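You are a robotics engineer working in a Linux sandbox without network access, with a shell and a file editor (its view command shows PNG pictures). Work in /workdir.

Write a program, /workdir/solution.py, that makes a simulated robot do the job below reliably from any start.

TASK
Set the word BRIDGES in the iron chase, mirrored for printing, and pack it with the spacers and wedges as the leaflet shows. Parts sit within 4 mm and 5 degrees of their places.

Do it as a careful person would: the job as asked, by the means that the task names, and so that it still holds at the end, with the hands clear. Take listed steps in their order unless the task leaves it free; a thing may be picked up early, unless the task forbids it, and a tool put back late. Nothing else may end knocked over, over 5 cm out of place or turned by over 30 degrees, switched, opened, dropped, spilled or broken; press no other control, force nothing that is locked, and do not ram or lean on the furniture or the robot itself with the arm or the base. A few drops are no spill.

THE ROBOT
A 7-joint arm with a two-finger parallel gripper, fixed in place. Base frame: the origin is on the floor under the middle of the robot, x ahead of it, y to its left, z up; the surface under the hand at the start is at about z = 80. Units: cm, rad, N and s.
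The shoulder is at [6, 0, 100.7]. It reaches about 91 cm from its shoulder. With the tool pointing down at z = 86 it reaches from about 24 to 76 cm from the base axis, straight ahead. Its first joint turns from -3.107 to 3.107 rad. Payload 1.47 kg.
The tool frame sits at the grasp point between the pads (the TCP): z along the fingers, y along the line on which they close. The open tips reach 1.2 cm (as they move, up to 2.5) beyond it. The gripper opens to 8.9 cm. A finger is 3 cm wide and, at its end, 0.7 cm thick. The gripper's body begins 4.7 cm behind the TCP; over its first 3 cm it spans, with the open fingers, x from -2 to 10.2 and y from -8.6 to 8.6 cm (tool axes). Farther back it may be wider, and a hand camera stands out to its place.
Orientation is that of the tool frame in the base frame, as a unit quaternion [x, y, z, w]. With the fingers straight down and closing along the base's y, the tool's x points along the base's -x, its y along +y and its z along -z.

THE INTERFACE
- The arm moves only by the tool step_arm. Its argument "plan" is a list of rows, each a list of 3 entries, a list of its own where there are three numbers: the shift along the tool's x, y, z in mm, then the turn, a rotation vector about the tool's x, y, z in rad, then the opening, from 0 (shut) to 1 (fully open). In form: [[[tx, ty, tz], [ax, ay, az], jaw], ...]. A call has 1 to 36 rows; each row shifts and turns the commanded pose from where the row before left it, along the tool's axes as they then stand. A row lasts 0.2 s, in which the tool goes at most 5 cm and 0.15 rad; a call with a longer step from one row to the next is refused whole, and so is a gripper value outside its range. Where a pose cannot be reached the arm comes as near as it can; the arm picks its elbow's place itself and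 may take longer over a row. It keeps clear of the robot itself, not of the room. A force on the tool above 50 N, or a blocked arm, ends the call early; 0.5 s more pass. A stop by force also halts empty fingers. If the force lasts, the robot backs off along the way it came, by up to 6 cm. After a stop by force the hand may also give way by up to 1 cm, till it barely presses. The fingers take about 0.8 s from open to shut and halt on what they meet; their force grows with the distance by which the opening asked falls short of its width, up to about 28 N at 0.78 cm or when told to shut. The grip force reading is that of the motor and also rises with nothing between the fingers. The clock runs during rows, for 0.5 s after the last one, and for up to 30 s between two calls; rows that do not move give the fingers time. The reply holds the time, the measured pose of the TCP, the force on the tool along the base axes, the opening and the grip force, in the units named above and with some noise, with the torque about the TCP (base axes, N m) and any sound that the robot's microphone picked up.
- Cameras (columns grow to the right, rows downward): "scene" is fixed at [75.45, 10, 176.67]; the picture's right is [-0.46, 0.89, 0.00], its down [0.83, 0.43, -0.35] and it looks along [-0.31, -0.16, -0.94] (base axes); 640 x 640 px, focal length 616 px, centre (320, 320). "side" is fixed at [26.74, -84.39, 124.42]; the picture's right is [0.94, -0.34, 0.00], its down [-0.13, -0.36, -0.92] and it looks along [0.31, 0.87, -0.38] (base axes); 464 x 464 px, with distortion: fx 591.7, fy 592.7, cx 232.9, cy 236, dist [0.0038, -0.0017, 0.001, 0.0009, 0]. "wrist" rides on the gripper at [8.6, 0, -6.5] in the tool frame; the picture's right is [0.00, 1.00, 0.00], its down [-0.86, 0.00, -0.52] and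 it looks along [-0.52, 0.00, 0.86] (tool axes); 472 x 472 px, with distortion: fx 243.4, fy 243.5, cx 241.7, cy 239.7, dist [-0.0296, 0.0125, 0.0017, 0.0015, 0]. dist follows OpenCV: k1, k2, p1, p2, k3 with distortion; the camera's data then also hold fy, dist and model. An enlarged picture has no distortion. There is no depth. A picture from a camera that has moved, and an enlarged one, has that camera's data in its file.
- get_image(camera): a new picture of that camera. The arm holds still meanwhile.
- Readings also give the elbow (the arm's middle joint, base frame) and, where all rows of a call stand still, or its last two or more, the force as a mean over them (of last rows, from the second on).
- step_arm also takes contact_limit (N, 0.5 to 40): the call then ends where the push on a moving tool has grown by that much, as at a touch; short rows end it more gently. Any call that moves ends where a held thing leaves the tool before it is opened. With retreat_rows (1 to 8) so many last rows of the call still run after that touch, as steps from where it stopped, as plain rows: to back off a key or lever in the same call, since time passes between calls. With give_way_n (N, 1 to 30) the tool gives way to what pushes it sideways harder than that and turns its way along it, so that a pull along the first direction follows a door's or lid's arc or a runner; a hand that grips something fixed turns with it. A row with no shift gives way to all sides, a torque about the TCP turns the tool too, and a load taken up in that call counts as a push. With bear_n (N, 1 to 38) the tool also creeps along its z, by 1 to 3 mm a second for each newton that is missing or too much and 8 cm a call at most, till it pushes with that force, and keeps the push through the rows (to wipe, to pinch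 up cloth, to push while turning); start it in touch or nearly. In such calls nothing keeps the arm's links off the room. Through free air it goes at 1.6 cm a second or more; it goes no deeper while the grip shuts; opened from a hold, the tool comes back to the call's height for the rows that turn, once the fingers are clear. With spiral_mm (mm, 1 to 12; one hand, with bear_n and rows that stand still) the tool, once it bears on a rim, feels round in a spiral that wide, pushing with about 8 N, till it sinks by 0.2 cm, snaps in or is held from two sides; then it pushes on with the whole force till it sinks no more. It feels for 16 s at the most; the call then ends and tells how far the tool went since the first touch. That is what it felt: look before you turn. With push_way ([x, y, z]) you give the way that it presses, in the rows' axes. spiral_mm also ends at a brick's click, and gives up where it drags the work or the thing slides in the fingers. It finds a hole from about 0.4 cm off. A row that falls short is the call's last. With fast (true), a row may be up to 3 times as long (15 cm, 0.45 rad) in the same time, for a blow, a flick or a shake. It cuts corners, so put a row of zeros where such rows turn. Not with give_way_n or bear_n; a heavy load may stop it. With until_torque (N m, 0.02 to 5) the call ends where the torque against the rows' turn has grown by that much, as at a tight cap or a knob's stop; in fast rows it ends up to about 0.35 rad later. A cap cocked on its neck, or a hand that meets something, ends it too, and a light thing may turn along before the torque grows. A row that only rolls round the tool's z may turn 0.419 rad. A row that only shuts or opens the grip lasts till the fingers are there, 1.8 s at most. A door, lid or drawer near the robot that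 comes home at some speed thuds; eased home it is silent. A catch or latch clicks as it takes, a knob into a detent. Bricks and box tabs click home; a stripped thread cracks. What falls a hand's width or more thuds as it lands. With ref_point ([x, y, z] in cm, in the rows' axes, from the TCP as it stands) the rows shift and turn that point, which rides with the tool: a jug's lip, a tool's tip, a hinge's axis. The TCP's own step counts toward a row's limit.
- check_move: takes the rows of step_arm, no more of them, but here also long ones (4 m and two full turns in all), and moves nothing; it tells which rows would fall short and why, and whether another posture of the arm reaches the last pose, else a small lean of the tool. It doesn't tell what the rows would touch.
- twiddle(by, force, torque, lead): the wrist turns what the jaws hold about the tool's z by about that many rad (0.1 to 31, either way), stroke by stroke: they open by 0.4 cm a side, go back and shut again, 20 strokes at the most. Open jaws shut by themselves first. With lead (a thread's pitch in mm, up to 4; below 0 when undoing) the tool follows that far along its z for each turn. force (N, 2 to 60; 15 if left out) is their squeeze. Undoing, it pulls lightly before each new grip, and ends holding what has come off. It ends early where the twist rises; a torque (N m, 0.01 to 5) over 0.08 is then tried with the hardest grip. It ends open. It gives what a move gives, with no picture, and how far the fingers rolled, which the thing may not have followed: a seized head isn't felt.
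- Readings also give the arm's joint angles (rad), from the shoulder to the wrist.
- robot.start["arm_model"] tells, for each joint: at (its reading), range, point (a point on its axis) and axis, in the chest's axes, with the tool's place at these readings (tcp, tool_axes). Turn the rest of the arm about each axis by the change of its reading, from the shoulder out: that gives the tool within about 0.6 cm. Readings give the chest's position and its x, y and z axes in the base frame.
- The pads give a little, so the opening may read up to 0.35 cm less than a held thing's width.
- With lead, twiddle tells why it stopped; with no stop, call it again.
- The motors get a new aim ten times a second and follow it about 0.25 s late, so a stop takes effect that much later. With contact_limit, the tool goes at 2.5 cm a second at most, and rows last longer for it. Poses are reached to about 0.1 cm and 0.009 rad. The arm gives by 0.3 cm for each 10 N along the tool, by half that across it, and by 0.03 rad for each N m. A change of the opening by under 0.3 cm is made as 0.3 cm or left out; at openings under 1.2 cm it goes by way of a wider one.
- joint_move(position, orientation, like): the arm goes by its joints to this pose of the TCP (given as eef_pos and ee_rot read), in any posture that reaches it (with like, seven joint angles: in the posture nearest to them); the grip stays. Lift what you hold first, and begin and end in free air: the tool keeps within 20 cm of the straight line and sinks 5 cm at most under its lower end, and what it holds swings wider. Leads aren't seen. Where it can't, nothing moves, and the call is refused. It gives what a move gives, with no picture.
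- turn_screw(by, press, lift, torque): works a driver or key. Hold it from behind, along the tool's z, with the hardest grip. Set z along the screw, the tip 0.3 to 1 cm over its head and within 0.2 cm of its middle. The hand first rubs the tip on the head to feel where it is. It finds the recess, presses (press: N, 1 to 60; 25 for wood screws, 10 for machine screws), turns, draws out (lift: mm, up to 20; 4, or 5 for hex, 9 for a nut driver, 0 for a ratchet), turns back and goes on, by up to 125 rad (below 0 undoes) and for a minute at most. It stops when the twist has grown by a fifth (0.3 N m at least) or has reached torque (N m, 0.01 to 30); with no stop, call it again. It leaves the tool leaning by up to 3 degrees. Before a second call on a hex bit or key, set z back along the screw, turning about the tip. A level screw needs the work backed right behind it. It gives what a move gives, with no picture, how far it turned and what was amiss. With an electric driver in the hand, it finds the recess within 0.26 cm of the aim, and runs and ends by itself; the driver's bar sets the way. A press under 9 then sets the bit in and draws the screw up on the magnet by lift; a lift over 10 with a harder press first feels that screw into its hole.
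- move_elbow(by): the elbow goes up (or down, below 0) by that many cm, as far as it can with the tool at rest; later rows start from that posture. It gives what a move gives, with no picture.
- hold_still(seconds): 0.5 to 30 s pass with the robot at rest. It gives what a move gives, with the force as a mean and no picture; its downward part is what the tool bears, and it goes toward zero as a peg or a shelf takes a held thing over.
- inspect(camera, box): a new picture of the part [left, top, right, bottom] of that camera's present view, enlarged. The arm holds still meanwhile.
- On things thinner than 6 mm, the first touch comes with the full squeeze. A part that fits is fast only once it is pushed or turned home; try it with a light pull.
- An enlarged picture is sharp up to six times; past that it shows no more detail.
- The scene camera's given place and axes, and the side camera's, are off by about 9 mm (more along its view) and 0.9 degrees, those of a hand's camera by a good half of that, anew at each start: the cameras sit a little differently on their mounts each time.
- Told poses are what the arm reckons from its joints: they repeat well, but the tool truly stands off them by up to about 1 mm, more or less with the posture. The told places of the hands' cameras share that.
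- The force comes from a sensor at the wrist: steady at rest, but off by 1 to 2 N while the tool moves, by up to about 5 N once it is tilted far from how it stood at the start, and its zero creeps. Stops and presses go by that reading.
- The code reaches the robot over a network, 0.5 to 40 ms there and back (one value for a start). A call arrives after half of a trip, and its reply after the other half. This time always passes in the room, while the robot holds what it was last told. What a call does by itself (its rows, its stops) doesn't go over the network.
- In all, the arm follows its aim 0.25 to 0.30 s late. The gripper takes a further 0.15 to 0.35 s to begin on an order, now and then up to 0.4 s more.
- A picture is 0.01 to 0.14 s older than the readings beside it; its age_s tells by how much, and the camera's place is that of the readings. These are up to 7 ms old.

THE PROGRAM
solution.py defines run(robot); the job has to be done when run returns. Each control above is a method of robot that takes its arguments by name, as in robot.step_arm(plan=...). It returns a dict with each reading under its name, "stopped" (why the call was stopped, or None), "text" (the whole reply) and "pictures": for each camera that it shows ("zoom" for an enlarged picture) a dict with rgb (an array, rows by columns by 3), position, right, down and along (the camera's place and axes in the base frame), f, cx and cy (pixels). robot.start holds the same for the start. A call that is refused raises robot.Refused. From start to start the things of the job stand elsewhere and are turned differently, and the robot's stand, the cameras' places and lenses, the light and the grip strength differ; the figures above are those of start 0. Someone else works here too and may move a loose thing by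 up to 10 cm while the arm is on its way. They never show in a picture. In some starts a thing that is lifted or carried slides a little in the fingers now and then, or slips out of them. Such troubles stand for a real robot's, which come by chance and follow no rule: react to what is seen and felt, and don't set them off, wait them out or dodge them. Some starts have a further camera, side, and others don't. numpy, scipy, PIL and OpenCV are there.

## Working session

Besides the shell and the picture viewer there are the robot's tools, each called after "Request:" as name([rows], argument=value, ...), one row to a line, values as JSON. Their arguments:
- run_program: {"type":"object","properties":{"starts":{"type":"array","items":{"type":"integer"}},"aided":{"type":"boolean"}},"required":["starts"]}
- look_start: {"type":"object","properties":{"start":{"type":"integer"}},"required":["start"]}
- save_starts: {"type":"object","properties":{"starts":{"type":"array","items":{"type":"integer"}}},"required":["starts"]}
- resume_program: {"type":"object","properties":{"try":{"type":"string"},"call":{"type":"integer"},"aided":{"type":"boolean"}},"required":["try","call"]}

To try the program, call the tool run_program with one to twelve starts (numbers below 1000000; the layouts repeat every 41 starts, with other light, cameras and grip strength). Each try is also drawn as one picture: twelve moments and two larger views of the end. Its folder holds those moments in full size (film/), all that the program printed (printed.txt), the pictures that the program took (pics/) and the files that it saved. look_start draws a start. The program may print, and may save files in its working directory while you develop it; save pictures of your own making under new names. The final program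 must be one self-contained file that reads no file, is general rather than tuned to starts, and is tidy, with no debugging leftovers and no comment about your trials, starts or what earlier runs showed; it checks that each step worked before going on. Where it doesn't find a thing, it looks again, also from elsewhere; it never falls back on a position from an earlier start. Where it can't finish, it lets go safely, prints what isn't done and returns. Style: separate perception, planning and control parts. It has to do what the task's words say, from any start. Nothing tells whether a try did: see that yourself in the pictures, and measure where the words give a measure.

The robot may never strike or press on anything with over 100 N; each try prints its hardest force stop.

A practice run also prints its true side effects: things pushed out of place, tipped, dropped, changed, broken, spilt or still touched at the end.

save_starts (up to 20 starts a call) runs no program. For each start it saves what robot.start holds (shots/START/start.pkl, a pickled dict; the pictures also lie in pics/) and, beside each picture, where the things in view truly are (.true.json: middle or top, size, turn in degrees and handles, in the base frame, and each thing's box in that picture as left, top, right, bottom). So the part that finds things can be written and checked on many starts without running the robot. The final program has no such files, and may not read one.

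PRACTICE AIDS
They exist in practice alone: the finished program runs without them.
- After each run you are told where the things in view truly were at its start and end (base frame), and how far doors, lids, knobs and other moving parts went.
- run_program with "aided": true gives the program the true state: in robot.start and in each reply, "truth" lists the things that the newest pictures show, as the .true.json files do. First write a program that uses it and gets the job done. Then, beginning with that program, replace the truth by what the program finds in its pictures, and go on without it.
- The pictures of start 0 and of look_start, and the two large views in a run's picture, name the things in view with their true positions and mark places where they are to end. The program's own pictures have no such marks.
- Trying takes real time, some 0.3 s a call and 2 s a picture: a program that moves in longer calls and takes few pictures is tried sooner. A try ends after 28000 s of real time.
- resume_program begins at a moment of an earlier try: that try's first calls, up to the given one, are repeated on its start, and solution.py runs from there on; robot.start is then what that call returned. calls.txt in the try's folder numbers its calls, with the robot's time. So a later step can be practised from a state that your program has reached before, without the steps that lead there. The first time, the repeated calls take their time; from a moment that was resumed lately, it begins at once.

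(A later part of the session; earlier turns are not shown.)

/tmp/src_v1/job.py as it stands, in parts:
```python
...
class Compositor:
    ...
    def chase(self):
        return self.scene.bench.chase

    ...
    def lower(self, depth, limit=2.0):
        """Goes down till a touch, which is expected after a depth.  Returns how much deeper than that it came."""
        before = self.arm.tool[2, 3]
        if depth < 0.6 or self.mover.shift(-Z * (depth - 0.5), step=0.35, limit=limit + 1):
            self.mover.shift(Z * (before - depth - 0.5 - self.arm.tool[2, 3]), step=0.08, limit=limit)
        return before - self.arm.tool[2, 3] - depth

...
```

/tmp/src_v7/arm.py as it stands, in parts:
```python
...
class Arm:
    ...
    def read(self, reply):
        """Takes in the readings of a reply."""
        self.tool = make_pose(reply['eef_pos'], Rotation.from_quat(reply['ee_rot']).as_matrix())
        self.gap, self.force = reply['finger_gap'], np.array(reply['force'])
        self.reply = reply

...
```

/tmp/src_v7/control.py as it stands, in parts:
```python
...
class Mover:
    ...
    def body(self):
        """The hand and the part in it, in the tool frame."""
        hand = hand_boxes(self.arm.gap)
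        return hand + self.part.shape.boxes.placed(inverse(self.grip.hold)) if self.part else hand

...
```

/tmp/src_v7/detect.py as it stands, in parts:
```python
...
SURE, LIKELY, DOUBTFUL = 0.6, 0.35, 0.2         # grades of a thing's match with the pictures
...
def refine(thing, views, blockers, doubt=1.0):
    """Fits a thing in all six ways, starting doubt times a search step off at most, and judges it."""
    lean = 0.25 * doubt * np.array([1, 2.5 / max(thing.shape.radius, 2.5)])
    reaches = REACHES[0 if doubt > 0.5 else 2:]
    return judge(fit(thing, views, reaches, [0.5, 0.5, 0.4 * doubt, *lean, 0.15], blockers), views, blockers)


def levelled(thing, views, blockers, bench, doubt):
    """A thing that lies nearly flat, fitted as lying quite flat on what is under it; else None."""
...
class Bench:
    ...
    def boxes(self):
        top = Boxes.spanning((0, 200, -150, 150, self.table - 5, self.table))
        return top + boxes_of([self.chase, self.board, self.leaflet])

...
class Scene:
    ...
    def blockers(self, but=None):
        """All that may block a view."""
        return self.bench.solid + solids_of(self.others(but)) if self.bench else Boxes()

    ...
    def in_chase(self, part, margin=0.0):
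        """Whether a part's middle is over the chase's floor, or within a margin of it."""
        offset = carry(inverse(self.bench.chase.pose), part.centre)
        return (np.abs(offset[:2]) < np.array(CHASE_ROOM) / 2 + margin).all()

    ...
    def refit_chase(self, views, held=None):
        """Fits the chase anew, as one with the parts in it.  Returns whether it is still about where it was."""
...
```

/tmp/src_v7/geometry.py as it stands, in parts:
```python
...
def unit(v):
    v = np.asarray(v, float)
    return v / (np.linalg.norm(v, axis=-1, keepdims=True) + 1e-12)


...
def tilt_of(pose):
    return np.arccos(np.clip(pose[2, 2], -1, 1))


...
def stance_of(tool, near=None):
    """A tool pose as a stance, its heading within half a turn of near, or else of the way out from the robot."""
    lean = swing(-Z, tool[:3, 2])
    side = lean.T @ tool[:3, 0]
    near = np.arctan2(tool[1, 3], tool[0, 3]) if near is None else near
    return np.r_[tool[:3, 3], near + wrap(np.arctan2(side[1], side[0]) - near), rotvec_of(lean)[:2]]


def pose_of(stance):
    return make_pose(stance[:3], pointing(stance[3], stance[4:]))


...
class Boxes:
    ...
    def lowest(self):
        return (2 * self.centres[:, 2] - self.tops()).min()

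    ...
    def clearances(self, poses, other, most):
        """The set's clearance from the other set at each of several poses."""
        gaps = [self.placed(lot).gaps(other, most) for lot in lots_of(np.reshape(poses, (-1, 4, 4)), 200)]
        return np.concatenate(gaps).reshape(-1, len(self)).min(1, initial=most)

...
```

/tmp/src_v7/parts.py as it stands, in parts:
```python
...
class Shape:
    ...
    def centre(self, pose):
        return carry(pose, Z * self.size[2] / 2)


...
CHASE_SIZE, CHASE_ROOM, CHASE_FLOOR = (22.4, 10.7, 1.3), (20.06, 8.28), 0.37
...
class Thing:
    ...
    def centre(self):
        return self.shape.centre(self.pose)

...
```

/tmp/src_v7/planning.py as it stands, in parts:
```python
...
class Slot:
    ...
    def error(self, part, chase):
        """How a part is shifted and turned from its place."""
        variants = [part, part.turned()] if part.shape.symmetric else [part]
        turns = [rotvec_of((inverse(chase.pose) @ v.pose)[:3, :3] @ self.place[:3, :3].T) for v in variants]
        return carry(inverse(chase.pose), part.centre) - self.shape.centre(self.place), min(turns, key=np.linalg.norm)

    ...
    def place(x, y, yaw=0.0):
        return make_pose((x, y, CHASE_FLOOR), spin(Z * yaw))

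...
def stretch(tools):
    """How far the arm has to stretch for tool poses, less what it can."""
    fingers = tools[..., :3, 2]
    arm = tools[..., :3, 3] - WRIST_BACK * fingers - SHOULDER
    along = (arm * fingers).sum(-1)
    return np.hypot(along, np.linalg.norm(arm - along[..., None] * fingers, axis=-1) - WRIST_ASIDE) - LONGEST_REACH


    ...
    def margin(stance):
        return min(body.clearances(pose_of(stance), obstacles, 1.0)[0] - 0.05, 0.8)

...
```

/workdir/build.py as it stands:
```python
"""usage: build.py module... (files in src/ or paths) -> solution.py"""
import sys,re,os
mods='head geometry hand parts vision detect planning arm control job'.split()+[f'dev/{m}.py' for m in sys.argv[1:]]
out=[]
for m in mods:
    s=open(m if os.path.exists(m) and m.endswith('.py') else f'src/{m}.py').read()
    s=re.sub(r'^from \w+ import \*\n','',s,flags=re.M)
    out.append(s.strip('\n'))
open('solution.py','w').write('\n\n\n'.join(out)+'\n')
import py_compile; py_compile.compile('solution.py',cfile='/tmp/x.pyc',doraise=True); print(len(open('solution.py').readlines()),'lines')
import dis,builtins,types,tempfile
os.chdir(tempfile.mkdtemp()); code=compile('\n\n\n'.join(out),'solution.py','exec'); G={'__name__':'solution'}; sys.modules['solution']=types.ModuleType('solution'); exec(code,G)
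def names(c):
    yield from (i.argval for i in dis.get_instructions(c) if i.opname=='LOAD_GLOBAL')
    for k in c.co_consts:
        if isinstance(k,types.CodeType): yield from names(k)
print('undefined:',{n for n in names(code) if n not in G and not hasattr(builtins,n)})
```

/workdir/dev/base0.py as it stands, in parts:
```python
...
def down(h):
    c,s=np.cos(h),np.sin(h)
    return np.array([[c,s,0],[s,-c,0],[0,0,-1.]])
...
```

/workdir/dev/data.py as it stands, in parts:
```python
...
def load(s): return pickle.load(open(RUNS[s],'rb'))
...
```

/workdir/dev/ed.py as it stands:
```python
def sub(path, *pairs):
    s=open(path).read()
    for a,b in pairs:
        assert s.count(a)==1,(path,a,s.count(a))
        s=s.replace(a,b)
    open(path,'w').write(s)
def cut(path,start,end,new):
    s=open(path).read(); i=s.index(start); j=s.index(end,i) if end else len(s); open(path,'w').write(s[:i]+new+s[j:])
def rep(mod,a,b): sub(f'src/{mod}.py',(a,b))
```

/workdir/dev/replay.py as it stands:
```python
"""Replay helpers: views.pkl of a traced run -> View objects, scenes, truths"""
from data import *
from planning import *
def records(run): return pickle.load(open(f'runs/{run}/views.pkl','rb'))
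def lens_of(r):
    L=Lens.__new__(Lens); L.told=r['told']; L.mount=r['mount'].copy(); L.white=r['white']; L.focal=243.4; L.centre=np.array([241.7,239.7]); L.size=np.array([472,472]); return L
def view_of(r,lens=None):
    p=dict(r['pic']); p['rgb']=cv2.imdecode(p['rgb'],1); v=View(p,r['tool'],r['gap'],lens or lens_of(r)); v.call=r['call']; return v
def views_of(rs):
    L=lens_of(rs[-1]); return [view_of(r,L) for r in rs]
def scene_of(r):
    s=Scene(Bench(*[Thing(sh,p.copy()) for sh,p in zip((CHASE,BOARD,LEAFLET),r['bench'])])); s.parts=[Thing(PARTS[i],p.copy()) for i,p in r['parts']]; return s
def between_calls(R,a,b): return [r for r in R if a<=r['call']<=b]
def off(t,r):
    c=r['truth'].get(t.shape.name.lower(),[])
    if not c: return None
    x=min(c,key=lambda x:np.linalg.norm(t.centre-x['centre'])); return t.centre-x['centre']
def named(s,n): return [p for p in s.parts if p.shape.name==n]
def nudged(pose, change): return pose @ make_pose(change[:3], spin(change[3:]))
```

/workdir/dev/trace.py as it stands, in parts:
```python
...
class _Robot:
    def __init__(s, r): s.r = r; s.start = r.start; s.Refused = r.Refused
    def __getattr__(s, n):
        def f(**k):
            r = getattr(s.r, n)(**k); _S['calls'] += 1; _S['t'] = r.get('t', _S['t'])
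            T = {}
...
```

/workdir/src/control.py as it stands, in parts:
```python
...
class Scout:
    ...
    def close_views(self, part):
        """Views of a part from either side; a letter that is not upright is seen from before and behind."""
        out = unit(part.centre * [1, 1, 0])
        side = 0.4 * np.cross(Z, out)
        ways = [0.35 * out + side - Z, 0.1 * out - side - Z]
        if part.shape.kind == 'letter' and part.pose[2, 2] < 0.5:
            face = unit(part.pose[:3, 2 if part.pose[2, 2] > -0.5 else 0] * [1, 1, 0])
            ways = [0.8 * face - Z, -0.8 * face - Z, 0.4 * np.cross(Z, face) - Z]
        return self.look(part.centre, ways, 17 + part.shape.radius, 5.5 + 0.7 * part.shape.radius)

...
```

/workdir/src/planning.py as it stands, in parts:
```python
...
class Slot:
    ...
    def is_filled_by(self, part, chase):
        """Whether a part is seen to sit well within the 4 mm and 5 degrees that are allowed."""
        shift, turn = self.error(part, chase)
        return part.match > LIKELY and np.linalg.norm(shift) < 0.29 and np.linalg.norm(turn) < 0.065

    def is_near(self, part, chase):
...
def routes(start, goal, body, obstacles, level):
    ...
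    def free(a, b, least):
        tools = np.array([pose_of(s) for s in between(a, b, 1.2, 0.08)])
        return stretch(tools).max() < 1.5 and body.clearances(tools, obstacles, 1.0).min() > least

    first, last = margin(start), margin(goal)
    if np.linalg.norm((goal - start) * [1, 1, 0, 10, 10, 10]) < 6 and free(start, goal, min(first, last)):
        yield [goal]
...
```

```bash
cd /workdir; python3 - <<'E'
import sys; sys.path.insert(0,'dev')
from ed import *
rep('control','''        """Views of a part from either side; a letter that is not upright is seen from before and behind."""
        out = unit(part.centre * [1, 1, 0])
        side = 0.4 * np.cross(Z, out)
        ways = [0.35 * out + side - Z, 0.1 * out - side - Z]
''','''        """Views of a part from either side, across a long one; of a letter that is not upright, from before and behind.
        """
        out = unit(part.centre * [1, 1, 0])
        side = 0.4 * unit(np.cross(Z, part.pose[:3, 0] if part.shape.radius > 3 else out))
        side = -side if side @ out < -0.01 else side
        ways = [0.35 * out + side - Z, 0.1 * out - side - Z]
''')
rep('planning','''        """Whether a part is seen to sit well within the 4 mm and 5 degrees that are allowed."""
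        shift, turn = self.error(part, chase)
        return part.match > LIKELY and np.linalg.norm(shift) < 0.29 and np.linalg.norm(turn) < 0.065
''','''        """Whether a part is seen to sit well within the 4 mm and 5 degrees that are allowed, with both ends down."""
        shift, turn = self.error(part, chase)
        slope = abs(np.cross(turn, self.place[:3, 0])[2]) * self.shape.size[0]
        return part.match > LIKELY and np.linalg.norm(shift) < 0.29 and np.linalg.norm(turn) < 0.065 and slope < 0.6
''')
E
grep -n "def between" -B2 -A12 src/geometry.py | head -5; grep -n "def unit" -A4 src/geometry.py
python3 build.py trace; sed -n 225,240p runs/024_start53/calls.txt; ls runs/024_start53
```

```text
83-
84-
85:def between(a, b, step, turn):
86-    """Evenly spaced stances after a, up to b."""
87-    count = int(np.ceil(max(np.linalg.norm((b - a)[:3]) / step,
9:def unit(v):
10-    v = np.asarray(v, float)
11-    return v / (np.linalg.norm(v, axis=-1, keepdims=True) + 1e-12)
12-
13-
2535 lines
undefined: set()
225 278.6 s step_arm
226 280.4 s step_arm
227 280.4 s check_move
228 282.8 s step_arm
229 282.8 s inspect
230 282.8 s check_move
231 285.3 s step_arm
232 285.4 s inspect
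233 286.3 s check_move
234 287.8 s step_arm
235 287.8 s inspect
236 287.9 s check_move
237 290.6 s step_arm
238 290.6 s inspect
239 292.1 s check_move
240 295.0 s step_arm
calls.txt
film
film.png
pics
printed.txt
solution.py
trace.txt
views.pkl
```

Request:
resume_program(try="024_start53", call=231, aided=true)

```text
start 53: the program ran to its end; ended at 285 s after 0 calls; force stops 0; side effects: none; picture: runs/025_start53/film.png
truly, at the start (base frame, cm): long spacer middle [60.6, -37.8, 82.3], turned -90.0 degrees; letter b block middle [49.6, 9.4, 82.7], turned -86.0 degrees; letter r block middle [57.2, 18.7, 82.7], turned 78.0 degrees; letter i block middle [57.6, 2.6, 82.7], turned 75.0 degrees; letter d block middle [48.1, 19.7, 82.7], turned -50.0 degrees; letter g block middle [46.5, 4.3, 82.7], turned -51.0 degrees; letter e block middle [63.1, 15.5, 82.7], turned -147.0 degrees; letter s block middle [52.1, -50.9, 81.2], turned 9.0 degrees; short spacer middle [55.3, -42.5, 82.3], turned 5.0 degrees; long spacer middle [45.4, -40.0, 82.3], turned 7.0 degrees; short wedge middle [47.5, -6.6, 83.4], turned -90.0 degrees; long wedge middle [49.8, -28.9, 83.4], turned -5.0 degrees; iron chase middle [57.3, -14.1, 82.1], turned -90.0 degrees; typesetting board middle [54.1, -14.1, 80.7], turned -90.0 degrees; printing forme leaflet middle [74.4, -15.5, 93.3], turned -90.0 degrees
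truly, at the end (base frame, cm): long spacer middle [60.8, -14.2, 83.2], turned -90.0 degrees; letter b block middle [49.6, 9.4, 82.7], turned -86.0 degrees; letter r block middle [57.2, 18.7, 82.7], turned 78.0 degrees; letter i block middle [57.6, 2.6, 82.7], turned 75.0 degrees; letter d block middle [48.1, 19.7, 82.7], turned -50.0 degrees; letter g block middle [46.5, 4.3, 82.7], turned -51.0 degrees; letter e block middle [63.1, 15.5, 82.7], turned -147.0 degrees; letter s block middle [52.1, -50.9, 81.2], turned 9.0 degrees; short spacer middle [55.3, -42.5, 82.3], turned 5.0 degrees; long spacer middle [45.4, -40.0, 82.3], turned 7.0 degrees; short wedge middle [47.5, -6.6, 83.4], turned -90.0 degrees; long wedge middle [49.8, -28.9, 83.4], turned -5.0 degrees; iron chase middle [57.3, -14.1, 82.1], turned -90.0 degrees; typesetting board middle [54.1, -14.1, 80.7], turned -90.0 degrees; printing forme leaflet middle [74.4, -15.5, 93.3], turned -90.0 degrees; staple strip middle [76.0, -49.0, 80.3], turned 90.0 degrees
truly, parts that move: label printer print key slides from 0 (shut) to 3 (open) mm: -0 at the start, -0 to -0 on the way, -0 at the end; embossing press lever turns from 0 (shut) to 48 (open) degrees: -0 at the start, -0 to -0 on the way, -0 at the end
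Traceback (most recent call last):
  File "solution.py", line 2532, in run
    try: _run(_Robot(robot))
         ~~~~^^^^^^^^^^^^^^^
  File "solution.py", line 2440, in run
    compositor = Compositor(robot)
  File "solution.py", line 2528, in _in
    def _in(s, r): _init(s, r); _S['comp'] = s
                   ~~~~~^^^^^^
  File "solution.py", line 2351, in __init__
    self.scout = Scout(self.mover)
                 ~~~~~^^^^^^^^^^^^
  File "solution.py", line 1988, in __init__
    self.lens = Lens(self.arm.robot.start['pictures']['wrist'], self.arm.tool)
                     ~~~~~~~~~~~~~~~~~~~~~~~~~~~~~~~~^^^^^^^^^
KeyError: 'wrist'

calls 0 t 0 cpu 1 MB 97
```

```bash
cd /workdir; python3 - <<'E'
import sys; sys.path.insert(0,'dev')
from ed import *
sub('dev/trace.py',("    def __init__(s, r): s.r = r; s.start = r.start; s.Refused = r.Refused\n",
"""    def __init__(s, r):
        s.r = r; s.start = r.start; s.Refused = r.Refused
        if 'wrist' not in s.start.get('pictures', {}): s.start = dict(r.hold_still(seconds=.5), pictures=r.get_image(camera='wrist')['pictures'])
"""))
E
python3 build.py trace
```

```text
2537 lines
undefined: set()
```

Request:
resume_program(try="024_start53", call=231, aided=true)

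```text
start 53: the program ran to its end; ended at 291 s after 5 calls; force stops 0; side effects: none; picture: runs/026_start53/film.png
truly, at the start (base frame, cm): long spacer middle [60.6, -37.8, 82.3], turned -90.0 degrees; letter b block middle [49.6, 9.4, 82.7], turned -86.0 degrees; letter r block middle [57.2, 18.7, 82.7], turned 78.0 degrees; letter i block middle [57.6, 2.6, 82.7], turned 75.0 degrees; letter d block middle [48.1, 19.7, 82.7], turned -50.0 degrees; letter g block middle [46.5, 4.3, 82.7], turned -51.0 degrees; letter e block middle [63.1, 15.5, 82.7], turned -147.0 degrees; letter s block middle [52.1, -50.9, 81.2], turned 9.0 degrees; short spacer middle [55.3, -42.5, 82.3], turned 5.0 degrees; long spacer middle [45.4, -40.0, 82.3], turned 7.0 degrees; short wedge middle [47.5, -6.6, 83.4], turned -90.0 degrees; long wedge middle [49.8, -28.9, 83.4], turned -5.0 degrees; iron chase middle [57.3, -14.1, 82.1], turned -90.0 degrees; typesetting board middle [54.1, -14.1, 80.7], turned -90.0 degrees; printing forme leaflet middle [74.4, -15.5, 93.3], turned -90.0 degrees
truly, at the end (base frame, cm): long spacer middle [60.8, -14.2, 83.2], turned -90.0 degrees; letter b block middle [49.6, 9.4, 82.7], turned -86.0 degrees; letter r block middle [57.2, 18.7, 82.7], turned 78.0 degrees; letter i block middle [57.6, 2.6, 82.7], turned 75.0 degrees; letter d block middle [48.1, 19.7, 82.7], turned -50.0 degrees; letter g block middle [46.5, 4.3, 82.7], turned -51.0 degrees; letter e block middle [63.1, 15.5, 82.7], turned -147.0 degrees; letter s block middle [52.1, -50.9, 81.2], turned 9.0 degrees; short spacer middle [55.3, -42.5, 82.3], turned 5.0 degrees; long spacer middle [45.4, -40.0, 82.3], turned 7.0 degrees; short wedge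 middle [47.5, -6.6, 83.4], turned -90.0 degrees; long wedge middle [49.8, -28.9, 83.4], turned -5.0 degrees; printing forme leaflet middle [74.4, -15.5, 93.3], turned -90.0 degrees; iron chase middle [57.3, -14.1, 82.1], turned -90.0 degrees; typesetting board middle [54.1, -14.1, 80.7], turned -90.0 degrees; staple strip middle [76.0, -49.0, 80.3], turned 90.0 degrees
Giving up: the board with the chase was not found.
Not in place: far spacer, letter B, letter R, letter I, letter D, letter G, letter E, letter S, short spacer, near spacer, long wedge, short wedge.
calls 3 t 290.8 cpu 3 MB 97
```

```bash
cd /workdir; cat runs/026_start53/trace.txt; cat runs/026_start53/calls.txt | tail -8
```

```text
   0     0 find_bench
   3   291  SETBACK the board with the chase was not found
   3   291 Traceback (most recent call last):
  File "solution.py", line 2506, in _w
    try: _work(s)
         ~~~~~^^^
  File "solution.py", line 2364, in work
    self.scout.take_stock()
    ~~~~~~~~~~~~~~~~~~~~~^^
  File "solution.py", line 2017, in take_stock
    views = self.find_bench()
  File "solution.py", line 2483, in f
    r = old(self, *a, **k)
  File "solution.py", line 2028, in find_bench
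    raise Setback('the board with the chase was not found')
<run_path>.Setback: the board with the chase was not found

229 282.8 s inspect
230 282.8 s check_move
231 285.3 s step_arm
232 286.3 s hold_still
233 286.3 s get_image
234 288.1 s step_arm
235 289.5 s step_arm
236 290.8 s step_arm
```

```bash
cd /workdir; cat src/geometry.py | sed -n 55,175p; cat > dev/v1.py <<'E'
from replay import *
R=records('024_start53'); r=between_calls(R,232,232)[0]; t=r['tool']; a=stance_of(t); print(a, stretch(t))
b=a+[0,0,114-a[2],0,0,0]; print(b, stretch(pose_of(b)))
E
python3 dev/v1.py
```

```text
    rotation = spin(rotvec)
    return make_pose(point - rotation @ point, rotation) @ pose


def yaw_of(pose):
    return np.arctan2(pose[1, 0], pose[0, 0])


def tilt_of(pose):
    return np.arccos(np.clip(pose[2, 2], -1, 1))


def pointing(heading, lean=(0, 0)):
    """Tool axes: fingers down, camera side towards the heading, then leaning by a level rotation vector."""
    c, s = np.cos(heading), np.sin(heading)
    return spin([*lean, 0]) @ np.array([[c, s, 0], [s, -c, 0], [0, 0, -1]])


def stance_of(tool, near=None):
    """A tool pose as a stance, its heading within half a turn of near, or else of the way out from the robot."""
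    lean = swing(-Z, tool[:3, 2])
    side = lean.T @ tool[:3, 0]
    near = np.arctan2(tool[1, 3], tool[0, 3]) if near is None else near
    return np.r_[tool[:3, 3], near + wrap(np.arctan2(side[1], side[0]) - near), rotvec_of(lean)[:2]]


def pose_of(stance):
    return make_pose(stance[:3], pointing(stance[3], stance[4:]))


def between(a, b, step, turn):
    """Evenly spaced stances after a, up to b."""
    count = int(np.ceil(max(np.linalg.norm((b - a)[:3]) / step,
                            (abs(b[3] - a[3]) + np.linalg.norm((b - a)[4:])) / turn, 1)))
    return [a + (b - a) * (i + 1) / count for i in range(count)]


def grid(xs, ys, zs):
    """All points with one of the xs, one of the ys and one of the zs."""
    return np.array(list(itertools.product(np.atleast_1d(xs), np.atleast_1d(ys), np.atleast_1d(zs))), float)


def lots_of(rows, most):
    """An array in pieces of at most so many rows, to be worked on with little memory."""
    return np.array_split(rows, len(rows) // most + 1)


class Boxes:
    """A set of oriented boxes, each with a centre, three axes and its half sizes along them."""

    def __init__(self, centres=(), axes=(), halves=()):
        self.centres, self.axes = np.reshape(centres, (-1, 3)), np.reshape(axes, (-1, 3, 3))
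        self.halves = np.reshape(halves, (-1, 3))

    @classmethod
    def spanning(cls, *spans):
        """Axis-parallel boxes, each given as (x0, x1, y0, y1, z0, z1)."""
        spans = np.reshape(spans, (-1, 3, 2))
        return cls(spans.mean(2), np.tile(np.eye(3), (len(spans), 1, 1)), np.ptp(spans, axis=2) / 2)

    def __len__(self):
        return len(self.centres)

    def __add__(self, other):
        return Boxes(np.r_[self.centres, other.centres], np.r_[self.axes, other.axes],
                     np.r_[self.halves, other.halves])

    def __getitem__(self, which):
        return Boxes(self.centres[which], self.axes[which], self.halves[which])

    def grown(self, margin):
        return Boxes(self.centres, self.axes, self.halves + margin)

    def placed(self, poses):
        """The set at one pose, or a copy of it at each of several poses."""
        poses = np.reshape(poses, (-1, 1, 4, 4))
        centres = (poses[..., :3, :3] @ self.centres[..., None])[..., 0] + poses[..., :3, 3]
        return Boxes(centres, poses[..., :3, :3] @ self.axes, np.tile(self.halves, (len(poses), 1)))

    def corners(self):
        """Eight corners for each box."""
        signs = np.array(list(itertools.product((-1, 1), repeat=3)))
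        return self.centres[:, None] + (signs * self.halves[:, None]) @ self.axes.transpose(0, 2, 1)

    def tops(self):
        return self.centres[:, 2] + (np.abs(self.axes[:, 2]) * self.halves).sum(1)

    def lowest(self):
        return (2 * self.centres[:, 2] - self.tops()).min()

    def distances(self, points):
        """Distance of each point (rows) from each box (columns), below zero inside."""
        out = np.abs(np.einsum('pbi,bij->pbj', points[:, None] - self.centres, self.axes)) - self.halves
        return np.linalg.norm(np.maximum(out, 0), axis=2) + np.minimum(out.max(2), 0)

    def gaps(self, other, most):
        """For each box, its clearance from the other set (separating axes), counted up to most."""
        result = np.full(len(self), float(most))
        i, j = np.nonzero(other.distances(self.centres) - np.linalg.norm(self.halves, axis=1)[:, None] < most)
        a, b = self.axes[i].transpose(0, 2, 1), other.axes[j].transpose(0, 2, 1)
        normals = np.concatenate([a, b, unit(np.cross(a[:, :, None], b[:, None]).reshape(-1, 9, 3) + 1e-7)], 1)
        apart = (np.abs(normals @ (self.centres[i] - other.centres[j])[..., None])
                 - np.abs(normals @ self.axes[i]) @ self.halves[i][..., None]
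                 - np.abs(normals @ other.axes[j]) @ other.halves[j][..., None])
        np.minimum.at(result, i, apart.max(axis=(1, 2), initial=-np.inf))
        return result

    def clearances(self, poses, other, most):
        """The set's clearance from the other set at each of several poses."""
        gaps = [self.placed(lot).gaps(other, most) for lot in lots_of(np.reshape(poses, (-1, 4, 4)), 200)]
        return np.concatenate(gaps).reshape(-1, len(self)).min(1, initial=most)

    def hide(self, eye, points, slack=0.08):
        """Which points have a box between them and the eye."""
        rays = eye - points
        origin = np.einsum('pbi,bij->pbj', points[:, None] - self.centres, self.axes)
        way = np.einsum('pi,bij->pbj', unit(rays), self.axes) + 1e-9
        a, b = (-self.halves - origin) / way, (self.halves - origin) / way
        enter = np.maximum(np.minimum(a, b).max(2), 0)
        leave = np.minimum(np.maximum(a, b).min(2), np.linalg.norm(rays, axis=1)[:, None])
        return (leave - enter > slack).any(1)
[ 57.7  -24.06  94.13   1.69   0.49   0.  ] -2.858560450040237
[ 57.7  -24.06 114.     1.69   0.49   0.  ] 5.558245369693978
```

```bash
cd /workdir; python3 - <<'E'
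import sys; sys.path.insert(0,'dev')
from ed import *
rep('planning','''        return stretch(tools).max() < 1.5 and body.clearances(tools, obstacles, 1.0).min() > least

    first, last = margin(start), margin(goal)
''','''        return stretch(tools).max() < farthest and body.clearances(tools, obstacles, 1.0).min() > least

    first, last, farthest = margin(start), margin(goal), max(stretch(pose_of(start)), 1.2) + 0.3
''')
E
python3 build.py trace
```

```text
2537 lines
undefined: set()
```

Request:
resume_program(try="024_start53", call=231, aided=true)

```text
start 53: the program ran to its end; ended at 1439 s after 791 calls; force stops 0; side effects: none; picture: runs/027_start53/film.png
truly, at the start (base frame, cm): long spacer middle [60.6, -37.8, 82.3], turned -90.0 degrees; letter b block middle [49.6, 9.4, 82.7], turned -86.0 degrees; letter r block middle [57.2, 18.7, 82.7], turned 78.0 degrees; letter i block middle [57.6, 2.6, 82.7], turned 75.0 degrees; letter d block middle [48.1, 19.7, 82.7], turned -50.0 degrees; letter g block middle [46.5, 4.3, 82.7], turned -51.0 degrees; letter e block middle [63.1, 15.5, 82.7], turned -147.0 degrees; letter s block middle [52.1, -50.9, 81.2], turned 9.0 degrees; short spacer middle [55.3, -42.5, 82.3], turned 5.0 degrees; long spacer middle [45.4, -40.0, 82.3], turned 7.0 degrees; short wedge middle [47.5, -6.6, 83.4], turned -90.0 degrees; long wedge middle [49.8, -28.9, 83.4], turned -5.0 degrees; iron chase middle [57.3, -14.1, 82.1], turned -90.0 degrees; typesetting board middle [54.1, -14.1, 80.7], turned -90.0 degrees; printing forme leaflet middle [74.4, -15.5, 93.3], turned -90.0 degrees
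truly, at the end (base frame, cm): long spacer middle [60.8, -14.1, 82.7], turned -90.0 degrees; letter b block middle [58.1, -22.8, 83.1], turned -90.0 degrees; letter r block middle [58.1, -20.1, 83.1], turned -90.0 degrees; letter i block middle [58.1, -18.1, 83.1], turned 90.0 degrees; letter d block middle [58.1, -16.1, 83.1], turned -90.0 degrees; letter g block middle [58.1, -13.2, 83.1], turned -90.0 degrees; letter e block middle [58.1, -10.7, 83.1], turned -90.0 degrees; letter s block middle [58.1, -8.4, 83.1], turned 90.0 degrees; short spacer middle [58.1, -6.5, 82.7], turned -180.0 degrees; long spacer middle [55.4, -14.1, 82.7], turned -89.0 degrees; short wedge middle [57.9, -4.9, 83.8], turned -179.0 degrees; long wedge middle [53.9, -14.1, 83.8], turned -90.0 degrees; typesetting board middle [54.1, -14.1, 80.7], turned -90.0 degrees; iron chase middle [57.3, -14.1, 82.1], turned -90.0 degrees; printing forme leaflet middle [74.4, -15.5, 93.3], turned -90.0 degrees; loan card middle [58.0, 25.0, 80.1], turned -180.0 degrees
truly, parts that move: label printer print key slides from 0 (shut) to 3 (open) mm: -0 at the start, -0 to -0 on the way, -0 at the end; embossing press lever turns from 0 (shut) to 48 (open) degrees: -0 at the start, -0 to -0 on the way, -0 at the end; blue mailer left side turns from 90 (shut) to 0 (open) degrees: 0 at the start, 0 to 0 on the way, 0 at the end
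Looking again: the letter D slipped out.
Looking again: the short spacer cannot be taken.
BRIDGES is set and packed.
calls 789 t 1439.1 cpu 292 MB 274
```

```bash
cd /workdir; grep -v "^ *[0-9]* *[0-9]* *> " runs/027_start53/trace.txt | cut -c1-170 | sed -n 8,45p; echo ...; grep -n "short spacer" runs/027_start53/trace.txt | cut -c1-170 | head -40
```

```text
 101   404  short wedge [47.41 -6.69 83.4 ] yaw 90 tilt 1 m0.73/9 true-off [-0.09 -0.09  0.  ] yaw -90.0 tilt 0
 101   404  long spacer [ 45.27 -40.05  82.38] yaw 6 tilt 0 m0.83/22 true-off [-0.13 -0.05  0.08] yaw 7.0 tilt 0
 101   404  long spacer [ 60.69 -14.4   83.15] yaw 90 tilt 3 m0.75/19 true-off [-0.11 -0.2  -0.05] yaw -90.0 tilt 3
 101   404  short spacer [ 55.17 -42.56  82.36] yaw 5 tilt 0 m0.71/9 true-off [-0.13 -0.06  0.06] yaw 5.0 tilt 0
 101   404  letter G [46.47  4.2  82.71] yaw -51 tilt 1 m0.80/25 true-off [-0.03 -0.1   0.01] yaw -51.0 tilt 0
 101   404  letter B [49.57  9.3  82.72] yaw -86 tilt 1 m0.75/24 true-off [-0.03 -0.1   0.02] yaw -86.0 tilt 0
 101   404  letter D [48.11 19.59 82.76] yaw -50 tilt 0 m0.77/23 true-off [ 0.01 -0.11  0.06] yaw -50.0 tilt 0
 101   404  letter R [57.24 18.54 82.73] yaw 77 tilt 0 m0.74/23 true-off [ 0.04 -0.16  0.03] yaw 78.0 tilt 0
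 101   404  letter S [ 51.94 -50.95  81.14] yaw 9 tilt 0 m0.71/19 true-off [-0.16 -0.05 -0.06] yaw 9.0 tilt 0
 101   404  letter E [63.09 15.4  82.66] yaw -147 tilt 1 m0.69/18 true-off [-0.01 -0.1  -0.04] yaw -147.0 tilt 0
 101   404  letter I [57.56  2.46 82.69] yaw 75 tilt 0 m0.76/17 true-off [-0.04 -0.14 -0.01] yaw 75.0 tilt 0
 101   404  clutter [[72.0, 26.0], [74.0, 26.0]] 2
 101   404 advance far spacer long spacer
 101   404  examine long spacer
 107   441   long spacer [ 60.72 -14.21  83.15] yaw 90 tilt 3 m0.87/23 true-off [-0.08 -0.01 -0.05] yaw -90.0 tilt 3 2 views
 107   441  pick long spacer
 115   456   gap 1.33 open 2.5 stance [ 60.74 -14.18  88.76  -1.57  -0.05   0.03] q [-0.6  0.4  0.4  1.7 -0.2  1.   1.5]
 115   456  set_in far spacer
 118   456   held [-0.02 -0.   -0.  ] [-0. -0.  0.] long spacer [ 58.94 -13.74  86.19] yaw -90 tilt 3 m0.94/9 true-off [-0.06 -0.04 -0.01] yaw -90.0 tilt 3
 118   456   chase True [-0.06  0.1 ] -0.1 m0.88
 128   472  snug long spacer far spacer
 135   484  check_forme
 141   489   chase True [ 0.05 -0.05] 0.0 m0.75
 141   489   FORME far spacer 0.01,0.04
 141   489 advance letter B letter B
 141   489  examine letter B
 147   495   letter B [49.52  9.39 82.71] yaw -86 tilt 0 m0.80/26 true-off [-0.08 -0.01  0.01] yaw -86.0 tilt 0 2 views
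 147   495  pick letter B
 155   514   gap 4.01 open 5.2 stance [49.5   9.82 88.09  1.64  0.    0.  ] q [-1.9 -0.1  2.1  2.3  0.1  0.8 -1.5]
 155   514  set_in letter B
 158   518   held [-0.01  0.    0.  ] [ 0.  0. -0.] letter B [ 56.8  -22.25  86.02] yaw -90 tilt 0 m0.63/15 true-off [-0.1  -0.05  0.12] yaw -90.0 tilt 0
 158   518   chase True [0.03 0.01] 0.0 m0.90
 166   532  snug letter B letter B
 173   543  check_forme
 179   548   chase True [-0.03  0.02] 0.1 m0.71
 179   548   FORME far spacer 0.01,-0.01 | B -0.01,0.04
 179   548 advance letter R letter R
 179   548  examine letter R
...
11: 101   404  short spacer [ 55.17 -42.56  82.36] yaw 5 tilt 0 m0.71/9 true-off [-0.13 -0.06  0.06] yaw 5.0 tilt 0
111: 298   702   short spacer [ 55.17 -42.56  82.34] yaw 5 tilt 0 m0.71/9 true-off [-0.13 -0.06  0.04] yaw 5.0 tilt 0
212: 473   984 advance short spacer short spacer
213: 473   984  examine short spacer
214: 479   990   short spacer [ 55.22 -42.57  82.33] yaw -176 tilt 0 m0.54/9 true-off [-0.08 -0.07  0.03] yaw 5.0 tilt 0 2 views
215: 479   990  pick short spacer
218: 487  1004  set_in short spacer
219: 490  1010   held [-0.02 -0.   -0.05] [-0. -0.  0.] short spacer [56.79 -5.89 85.75] yaw -0 tilt 0 m0.80/8 true-off [-0.01 -0.09  0.05] yaw 180.0 tilt 0
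224: 498  1024  snug short spacer short spacer
230: 511  1040   FORME far spacer 0.01,-0.01 | B -0.01,0.02 | R 0.00,-0.02 | I 0.03,0.01 | D 0.09,0.03 | G 0.10,-0.06 | E 0.13,0.02 | S 0.11,-0.12 | short spacer 0.10,0.0
251: 552  1103   FORME far spacer 0.01,-0.02 | B 0.01,0.02 | R 0.02,0.03 | I 0.04,0.02 | D 0.10,0.03 | G 0.09,0.02 | E 0.12,0.02 | S 0.14,0.02 m0.65 | short spacer 0.02,0
253: 555  1113 advance short spacer short spacer
254: 555  1113  examine short spacer
255: 561  1119   short spacer [58.09 -6.38 82.09] yaw -0 tilt 9 m0.67/4 true-off [-0.01  0.12 -0.61] yaw -180.0 tilt 0 2 views
258: 567  1125  set_aside long spacer short spacer
269: 585  1158 advance short spacer short spacer
270: 585  1158  examine short spacer
271: 591  1164   short spacer [58.18 -6.42 82.08] yaw 0 tilt 8 m0.70/4 true-off [ 0.08  0.08 -0.62] yaw -180.0 tilt 0 2 views
272: 591  1164  pick short spacer
274: 591  1164  set_aside short spacer short spacer
275: 591  1164   pick short spacer
277: 591  1164   pick short spacer
279: 591  1164   drag short spacer
280: 591  1164    SETBACK the short spacer cannot be taken
294: 619  1194   short spacer [58.09 -6.66 82.58] yaw -0 tilt 4 m0.84/5 true-off [-0.01 -0.16 -0.12] yaw -180.0 tilt 0
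298: 625  1202   FORME far spacer 0.01,-0.02 | B -0.00,0.02 | R 0.02,0.03 | I 0.03,0.04 m0.63 | D 0.09,0.03 | G 0.12,0.03 m0.63 | E 0.14,0.02 | S 0.15,0.03 | short spacer
300: 628  1212 advance short spacer short spacer
301: 628  1212  examine short spacer
302: 634  1219   short spacer [58.06 -6.6  82.69] yaw -0 tilt 0 m0.89/9 true-off [-0.04 -0.1  -0.01] yaw -180.0 tilt 0 2 views
322: 672  1271   FORME far spacer -0.05,-0.00 | B -0.06,0.04 | R -0.05,0.04 | I -0.02,0.03 | D 0.03,0.03 | G 0.04,0.03 | E 0.06,0.02 | S 0.05,0.03 | short spacer 0.05,0.0
323: 672  1271 advance short spacer short spacer
324: 672  1271  examine short spacer
325: 678  1280   short spacer [58.12 -6.66 82.69] yaw 0 tilt 0 m0.82/6 true-off [ 0.02 -0.16 -0.01] yaw -180.0 tilt 0 2 views
342: 713  1329   FORME far spacer -0.05,0.02 [-6.  0.  0.] NOT | B -0.09,0.03 m0.60 | R -0.09,0.03 m0.65 | I -0.07,0.03 m0.59 | D 0.01,0.02 | G 0.03,0.03 | E 0.05,0.02 | 
368: 763  1399   FORME far spacer 0.10,0.04,z-0.12 [-6.  0.  0.] NOT | B -0.16,0.07 m0.62 | R -0.17,0.06 m0.63 | I -0.16,0.07 m0.59 | D -0.10,0.05 | G -0.08,0.04 | E -0.0
380: 787  1432   FORME far spacer -0.13,0.05 | B -0.14,0.06 m0.62 | R -0.15,0.05 m0.64 | I -0.15,0.06 m0.58 | D -0.09,0.05 | G -0.07,0.04 | E -0.05,0.04 | S -0.04,0.02 | 
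```

```bash
cd /workdir; for f in runs/02[2-7]*/trace.txt; do python3 - $f <<'E'
import sys,re
f=sys.argv[1]; n=0; out=[]
for l in open(f):
    if 'FORME' in l:
        n+=1
        for p in l.split('FORME')[1].split('|'):
            if 'NOT' in p: out.append(l.split()[0]+':'+p.strip().replace(' NOT','').replace('  ',' '))
print(f.split('/')[1],n,len(out),' ; '.join(out)[:900])
E
done
```

```text
022_start21 15 27 626:far spacer -0.03,-0.37 ; 626:B -0.03,-0.35 ; 626:R -0.02,-0.35 ; 626:I 0.02,-0.35 ; 626:D 0.05,-0.35 ; 626:G 0.06,-0.34 m0.63 ; 626:E 0.07,-0.35 ; 626:S 0.11,-0.35 ; 626:short spacer 0.07,-0.31,z0.20 [ 1. 7. -0.] ; 626:near spacer -0.04,-0.41 ; 626:long wedge -0.05,-0.35 ; 626:short wedge -0.05,-0.41 ; 849:far spacer 0.05,-0.34 ; 849:B -0.01,-0.35 m0.60 ; 849:R 0.00,-0.34 m0.64 ; 849:I 0.04,-0.33 m0.62 ; 849:D 0.07,-0.34 ; 870:far spacer 0.07,-0.35 ; 870:B -0.02,-0.34 m0.58 ; 870:R -0.00,-0.34 m0.63 ; 870:I 0.04,-0.32 m0.61 ; 870:D 0.07,-0.34 ; 891:far spacer 0.05,-0.35 ; 891:B -0.00,-0.35 m0.60 ; 891:R 0.00,-0.35 m0.63 ; 891:I 0.04,-0.33 m0.62 ; 891:D 0.07,-0.34
022_start22 14 1 626:short spacer 0.04,-1.04
022_start24 13 2 416:E 0.07,-1.03 ; 603:short spacer 0.14,0.19 [ 2. -6. -0.]
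023_start21 20 6 256:I -0.07,-0.62 ; 393:E 0.04,-1.09 ; 414:E 0.08,-0.75 ; 546:near spacer 0.56,-0.01,z0.43 [-0. 2. 0.] m0.64 ; 657:near spacer 0.50,-0.06,z0.49 [-0. 2. 0.] ; 770:near spacer -0.55,0.06,z0.48 [-0. 2. 0.]
023_start22 12 3 145:far spacer 0.05,-0.05,z0.30 ; 551:B 0.01,0.00,z0.26 [-1. -4. -1.] m0.60 ; 596:B 0.02,-0.01,z0.22 [-1. -5. -1.] m0.64
023_start24 12 2 642:B 0.07,-0.02,z0.18 [-1. -5. -0.] m0.65 ; 687:near spacer -0.04,0.02,z-0.18 [4. 0. 1.] m0.64
023_start54 12 0 
023_start62 12 0 
023_start63 0 0 
024_start48 16 2 194:B -0.54,-1.16 ; 213:B -0.55,0.01
024_start53 17 20 189:far spacer 4.11,-1.57,z0.73 [-0. -3. -1.] ; 232:far spacer 0.15,-0.03,z0.59 [-1. -2. 0.] ; 279:far spacer 0.19,-0.05,z0.61 [-1. -3. 0.] ; 326:far spacer 0.18,0.06,z0.33 [-1. -2. 0.] ; 414:far spacer 0.06,-0.02,z0.53 [-1. -2. 0.] ; 462:far spacer 0.05,-0.01,z0.50 [-1. -3. 0.] ; 509:far spacer 0.14,0.01,z0.54 [-1. -3. 0.] ; 601:far spacer 0.08,-0.02,z0.52 [-1. -2. 0.] ; 692:far spacer 0.15,-0.03,z0.49 [-1. -2. 0.] ; 736:far spacer 0.09,-0.04,z0.57 [-1. -2. 0.] ; 802:far spacer 0.05,0.06,z0.37 [-1. -2. 0.] ; 846:far spacer 0.12,-0.01,z0.44 [-1. -3. 0.] ; 846:S -0.80,0.03 ; 871:far spacer 0.11,0.02,z0.36 [-2. -3. -0.] ; 914:far spacer 0.13,-0.03,z0.44 [-2. -3. -0.] ; 914:short spacer 0.03,0.21,z-0.36 ; 961:far spacer 0.10,-0.06,z0.60 [-2. -2. 0.] ; 961:short spacer -1.07,0.23,z-0.34 ; 986:far spacer 0.09,-0.02,z0.52 [-2. -3. 0.] ; 1023:far spacer 0.11,-0.04,z0.59 [-2. -3. 0.]
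024_start61 15 3 496:G 0.05,-0.68 ; 837:short wedge -0.06,-0.18,z0.63 [27. 1. 1.] m0.65 ; 876:short spacer 0.09,-0.00,z0.23 [ 1. 6. -0.]
024_start63 13 0 
024_start64 14 1 597:near spacer -0.73,-1.30,z0.40 [0. 2. 0.]
024_start66 15 2 688:short spacer 5.13,-1.22,z2.30 [ -1.  0. -11.] ; 763:B 0.05,-0.03,z0.20 [-1. -5. -1.] m0.65
025_start53 0 0 
026_start53 0 0 
027_start53 15 6 552:short spacer 0.02,0.08,z-0.38 ; 625:short spacer 0.04,0.21,z-0.36 ; 672:short spacer 0.05,0.08,z-0.14 [-0. -4. -0.] ; 713:far spacer -0.05,0.02 [-6. 0. 0.] ; 763:far spacer 0.10,0.04,z-0.12 [-6. 0. 0.] ; 763:short wedge -0.16,-0.26 m0.59
```

```bash
cd /workdir; cat dev/data.py | head -30; cat > dev/v2.py <<'E'
from replay import *
import re,glob,sys
out=[]
for run in sys.argv[2:]:
    R=records(run); L=open(f'runs/{run}/trace.txt').read().splitlines(); start=None
    for l in L:
        w=l.split()
        if len(w)<3 or not w[0].isdigit(): continue
        if w[2]=='check_forme': start=int(w[0])
        if w[2]=='FORME':
            rs=between_calls(R,start+1,int(w[0]))[-2:]; nxt=[r for r in R if r['call']>int(w[0])]
            if len(rs)<2: continue
            V=views_of(rs); s=scene_of(rs[-1]); s.refit_chase(V)
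            for p in [p for p in s.parts if s.in_chase(p,1)]:
                bl=s.blockers(p); c=rs[-1]['truth'].get(p.shape.name.lower())
                if not c: continue
                x=min(c,key=lambda x:np.linalg.norm(p.centre-x['centre']))
                free=refine(p,V,bl,.4); fl=[levelled(st,V,bl,s.bench,.4) for st in (p,free)]; fl=max(filter(None,fl),key=lambda t:t.match,default=None)
                floor=s.bench.chase.pose[2,3]+CHASE_FLOOR
                out.append(dict(run=run,call=int(w[0]),name=p.shape.name,ttilt=x.get('tilt'),tz=x['centre'][2]-81.87-p.shape.size[2]/2,free=free.match,flat=fl.match if fl else 0,ftilt=np.degrees(tilt_of(free.pose)),fz=free.centre[2]-floor-p.shape.size[2]/2,flow=free.boxes.lowest()-floor,
                  foff=free.centre-x['centre'],loff=fl.centre-x['centre'] if fl else None,fe=free.evidence,le=fl.evidence if fl else 0))
pickle.dump(out,open(sys.argv[1],'wb'))
E
(python3 dev/v2.py /tmp/v2a.pkl 022_start22 022_start24 023_start21 023_start22 023_start24 023_start54 023_start62 027_start53 &  python3 dev/v2.py /tmp/v2b.pkl 022_start21 024_start48 024_start53 024_start61 024_start63 024_start64 024_start66; wait) 2>&1 | tail -5
cat > dev/v3.py <<'E'
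import pickle,numpy as np
np.set_printoptions(precision=2,suppress=True)
o=sum((pickle.load(open(f,'rb')) for f in ('/tmp/v2a.pkl','/tmp/v2b.pkl')),[]); print(len(o))
flat=[r for r in o if r['ttilt']<=1 and abs(r['tz'])<.15]; non=[r for r in o if not(r['ttilt']<=1 and abs(r['tz'])<.15)]
d=np.array([r['free']-r['flat'] for r in flat]); print(len(flat),np.percentile(d,[50,90,97,99,100]))
f=lambda r:print(r['run'][2:],r['call'],r['name'],f"true t{r['ttilt']} z{r['tz']:.2f} | free {r['free']:.2f} flat {r['flat']:.2f} ev {r['fe']:.1f}/{r['le']:.1f} tilt {r['ftilt']:.0f} z {r['fz']:.2f} low {r['flow']:.2f}")
for r in flat:
    if r['free']-r['flat']>.11: f(r)
print('non flat')
for r in non: f(r)
E
python3 dev/v3.py
```

```text
import pickle,glob,sys,time
sys.path.insert(0,'src'); sys.path.insert(0,'dev')
import numpy as np, cv2
np.set_printoptions(precision=2,suppress=True,linewidth=200)
RUNS={int(f.split('start')[1].split('/')[0]):f for f in sorted(glob.glob('runs/0*/survey.pkl'))}
def load(s): return pickle.load(open(RUNS[s],'rb'))
def sheet(ims,cols,name='pics/m1.png'):
    h=max(i.shape[0] for i in ims); w=max(i.shape[1] for i in ims); rows=-(-len(ims)//cols); m=np.zeros((rows*h,cols*w,3),'u1')
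    for k,i in enumerate(ims):
        if i.ndim==2: i=np.dstack([i]*3)
        m[k//cols*h:k//cols*h+i.shape[0],k%cols*w:k%cols*w+i.shape[1]]=np.clip(i,0,255)
    cv2.imwrite(name,m[...,::-1])
def views(D):
    from vision import Lens,View,make_pose,Rotation
    st=D['start']; lens=Lens(st['pictures']['wrist'],make_pose(st['eef_pos'],Rotation.from_quat(st['ee_rot']).as_matrix()))
    return lens,{tag:View(p,T,g,lens) for tag,p,T,g in D['log'] if tag!='scene'}
def true_thing(t):
    import parts as P
    n=t['name']; S={s.name.lower():s for s in P.LETTERS+[P.LONG_SPACER,P.SHORT_SPACER,P.LONG_WEDGE,P.SHORT_WEDGE]}
    S.update({'iron chase':P.CHASE,'typesetting board':P.BOARD})
    s=S.get(n.replace(' block',''))
    if n=='printing forme leaflet': return P.Thing(P.LEAFLET,P.make_pose([t['centre'][0]-9.65,t['centre'][1],80],P.spin(P.Z*np.radians(t['yaw']))))
    if s is None: return None
    T=P.Thing(s,P.make_pose([*t['centre'][:2],t['foot_top_z'][0]],P.spin(P.Z*np.radians(t['yaw'])))); T.t=t; return T
def truths(D): return [x for l in D['truth'].values() for x in map(true_thing,l) if x]
def draw(view,things,blockers=None,up=2):
    from vision import showing,Boxes
    im=cv2.resize(view.rgb.astype('u1'),None,fx=up,fy=up,interpolation=cv2.INTER_CUBIC)
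    for t in things:
        seen,m=showing(view,t,blockers or Boxes()); seen&=m.colours<0
1399
1372 [0.01 0.04 0.07 0.11 0.19]
3_start22 145 long spacer true t0 z0.03 | free 0.83 flat 0.69 ev 22.5/17.3 tilt 0 z 0.30 low 0.28
3_start22 287 letter B true t0 z0.08 | free 0.60 flat 0.47 ev 10.2/6.6 tilt 2 z 0.24 low 0.19
3_start22 364 letter B true t0 z0.08 | free 0.60 flat 0.46 ev 9.8/5.9 tilt 2 z 0.24 low 0.19
3_start22 364 long spacer true t0 z0.03 | free 0.86 flat 0.71 ev 16.2/12.6 tilt 0 z 0.23 low 0.21
3_start22 401 letter B true t0 z0.08 | free 0.64 flat 0.52 ev 10.8/7.5 tilt 2 z 0.24 low 0.18
3_start22 477 long spacer true t0 z0.03 | free 0.86 flat 0.72 ev 12.5/10.1 tilt 0 z 0.20 low 0.18
3_start22 516 short spacer true t0 z0.03 | free 0.78 flat 0.67 ev 4.2/3.7 tilt 4 z -0.04 low -0.09
3_start22 516 letter B true t0 z0.08 | free 0.59 flat 0.45 ev 8.2/5.0 tilt 2 z 0.26 low 0.19
3_start22 516 long spacer true t0 z0.03 | free 0.78 flat 0.65 ev 10.5/8.8 tilt 0 z 0.24 low 0.24
3_start22 551 letter B true t0 z0.08 | free 0.59 flat 0.47 ev 8.2/5.6 tilt 4 z 0.26 low 0.13
3_start22 596 letter B true t0 z0.08 | free 0.64 flat 0.53 ev 9.7/7.2 tilt 4 z 0.20 low 0.09
3_start24 687 long spacer true t0 z0.03 | free 0.85 flat 0.73 ev 12.5/9.1 tilt 8 z -0.06 low -0.16
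3_start54 603 short spacer true t0 z0.03 | free 0.79 flat 0.65 ev 4.0/3.2 tilt 1 z 0.12 low 0.09
7_start53 672 short spacer true t0 z0.03 | free 0.87 flat 0.68 ev 4.7/3.8 tilt 4 z -0.14 low -0.20
7_start53 713 long spacer true t0 z0.03 | free 0.87 flat 0.76 ev 13.6/11.1 tilt 6 z -0.09 low -0.18
7_start53 763 long spacer true t0 z0.03 | free 0.82 flat 0.66 ev 12.7/8.9 tilt 6 z -0.12 low -0.20
4_start61 876 short spacer true t0 z0.03 | free 0.73 flat 0.58 ev 3.4/2.5 tilt 2 z 0.09 low 0.01
non flat
2_start24 565 short spacer true t180 z0.03 | free 0.79 flat 0.78 ev 4.7/4.6 tilt 1 z 0.05 low 0.04
2_start24 603 short spacer true t180 z0.03 | free 0.63 flat 0.59 ev 3.7/3.2 tilt 2 z -0.08 low -0.14
2_start24 644 short spacer true t180 z0.03 | free 0.73 flat 0.71 ev 3.8/3.4 tilt 2 z -0.06 low -0.09
2_start24 683 short spacer true t180 z0.03 | free 0.63 flat 0.62 ev 3.4/3.3 tilt 2 z -0.03 low -0.09
3_start21 546 long spacer true t3 z0.53 | free 0.64 flat 0.49 ev 13.9/7.5 tilt 2 z 0.43 low 0.04
3_start21 657 long spacer true t3 z0.53 | free 0.65 flat 0.48 ev 14.6/7.2 tilt 2 z 0.48 low 0.07
3_start21 770 long spacer true t3 z0.53 | free 0.14 flat 0.13 ev -5.1/-6.1 tilt 3 z 0.29 low 0.04
4_start53 189 long spacer true t3 z0.63 | free 0.83 flat 0.45 ev 18.6/7.2 tilt 3 z 0.73 low 0.12
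4_start53 232 long spacer true t3 z0.53 | free 0.84 flat 0.57 ev 23.3/13.7 tilt 2 z 0.59 low 0.18
4_start53 279 long spacer true t3 z0.53 | free 0.86 flat 0.56 ev 22.4/12.4 tilt 3 z 0.61 low 0.17
4_start53 326 long spacer true t3 z0.53 | free 0.86 flat 0.65 ev 22.0/14.1 tilt 2 z 0.34 low -0.08
4_start53 414 long spacer true t3 z0.53 | free 0.89 flat 0.56 ev 22.8/11.2 tilt 3 z 0.53 low 0.11
4_start53 462 long spacer true t3 z0.53 | free 0.90 flat 0.59 ev 22.9/11.8 tilt 3 z 0.50 low 0.05
4_start53 509 long spacer true t3 z0.53 | free 0.88 flat 0.58 ev 21.4/10.8 tilt 3 z 0.54 low 0.09
4_start53 601 long spacer true t3 z0.53 | free 0.87 flat 0.58 ev 21.0/10.6 tilt 3 z 0.52 low 0.09
4_start53 692 long spacer true t3 z0.53 | free 0.84 flat 0.61 ev 19.0/10.7 tilt 3 z 0.49 low 0.06
4_start53 736 long spacer true t3 z0.53 | free 0.82 flat 0.59 ev 17.8/9.4 tilt 3 z 0.57 low 0.13
4_start53 802 long spacer true t3 z0.53 | free 0.83 flat 0.72 ev 16.2/12.1 tilt 3 z 0.38 low -0.05
4_start53 846 long spacer true t3 z0.53 | free 0.85 flat 0.66 ev 16.6/10.0 tilt 3 z 0.44 low -0.04
4_start53 871 long spacer true t3 z0.53 | free 0.88 flat 0.70 ev 17.6/11.9 tilt 3 z 0.36 low -0.12
4_start53 914 long spacer true t3 z0.53 | free 0.84 flat 0.67 ev 16.5/11.1 tilt 3 z 0.44 low -0.03
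4_start53 961 long spacer true t3 z0.53 | free 0.79 flat 0.58 ev 15.7/8.2 tilt 3 z 0.61 low 0.17
4_start53 986 long spacer true t3 z0.53 | free 0.83 flat 0.62 ev 16.5/9.1 tilt 3 z 0.52 low 0.06
4_start53 1023 long spacer true t3 z0.53 | free 0.81 flat 0.61 ev 15.6/8.3 tilt 3 z 0.59 low 0.12
4_start61 837 short wedge true t28 z0.69 | free 0.65 flat 0.00 ev 8.7/0.0 tilt 27 z 0.63 low -0.04
4_start64 597 long spacer true t3 z0.53 | free 0.91 flat 0.60 ev 25.1/14.8 tilt 3 z 0.40 low -0.04
4_start66 688 short spacer true t0 z2.33 | free 0.77 flat 0.51 ev 8.6/4.7 tilt 1 z 2.30 low 2.28
```

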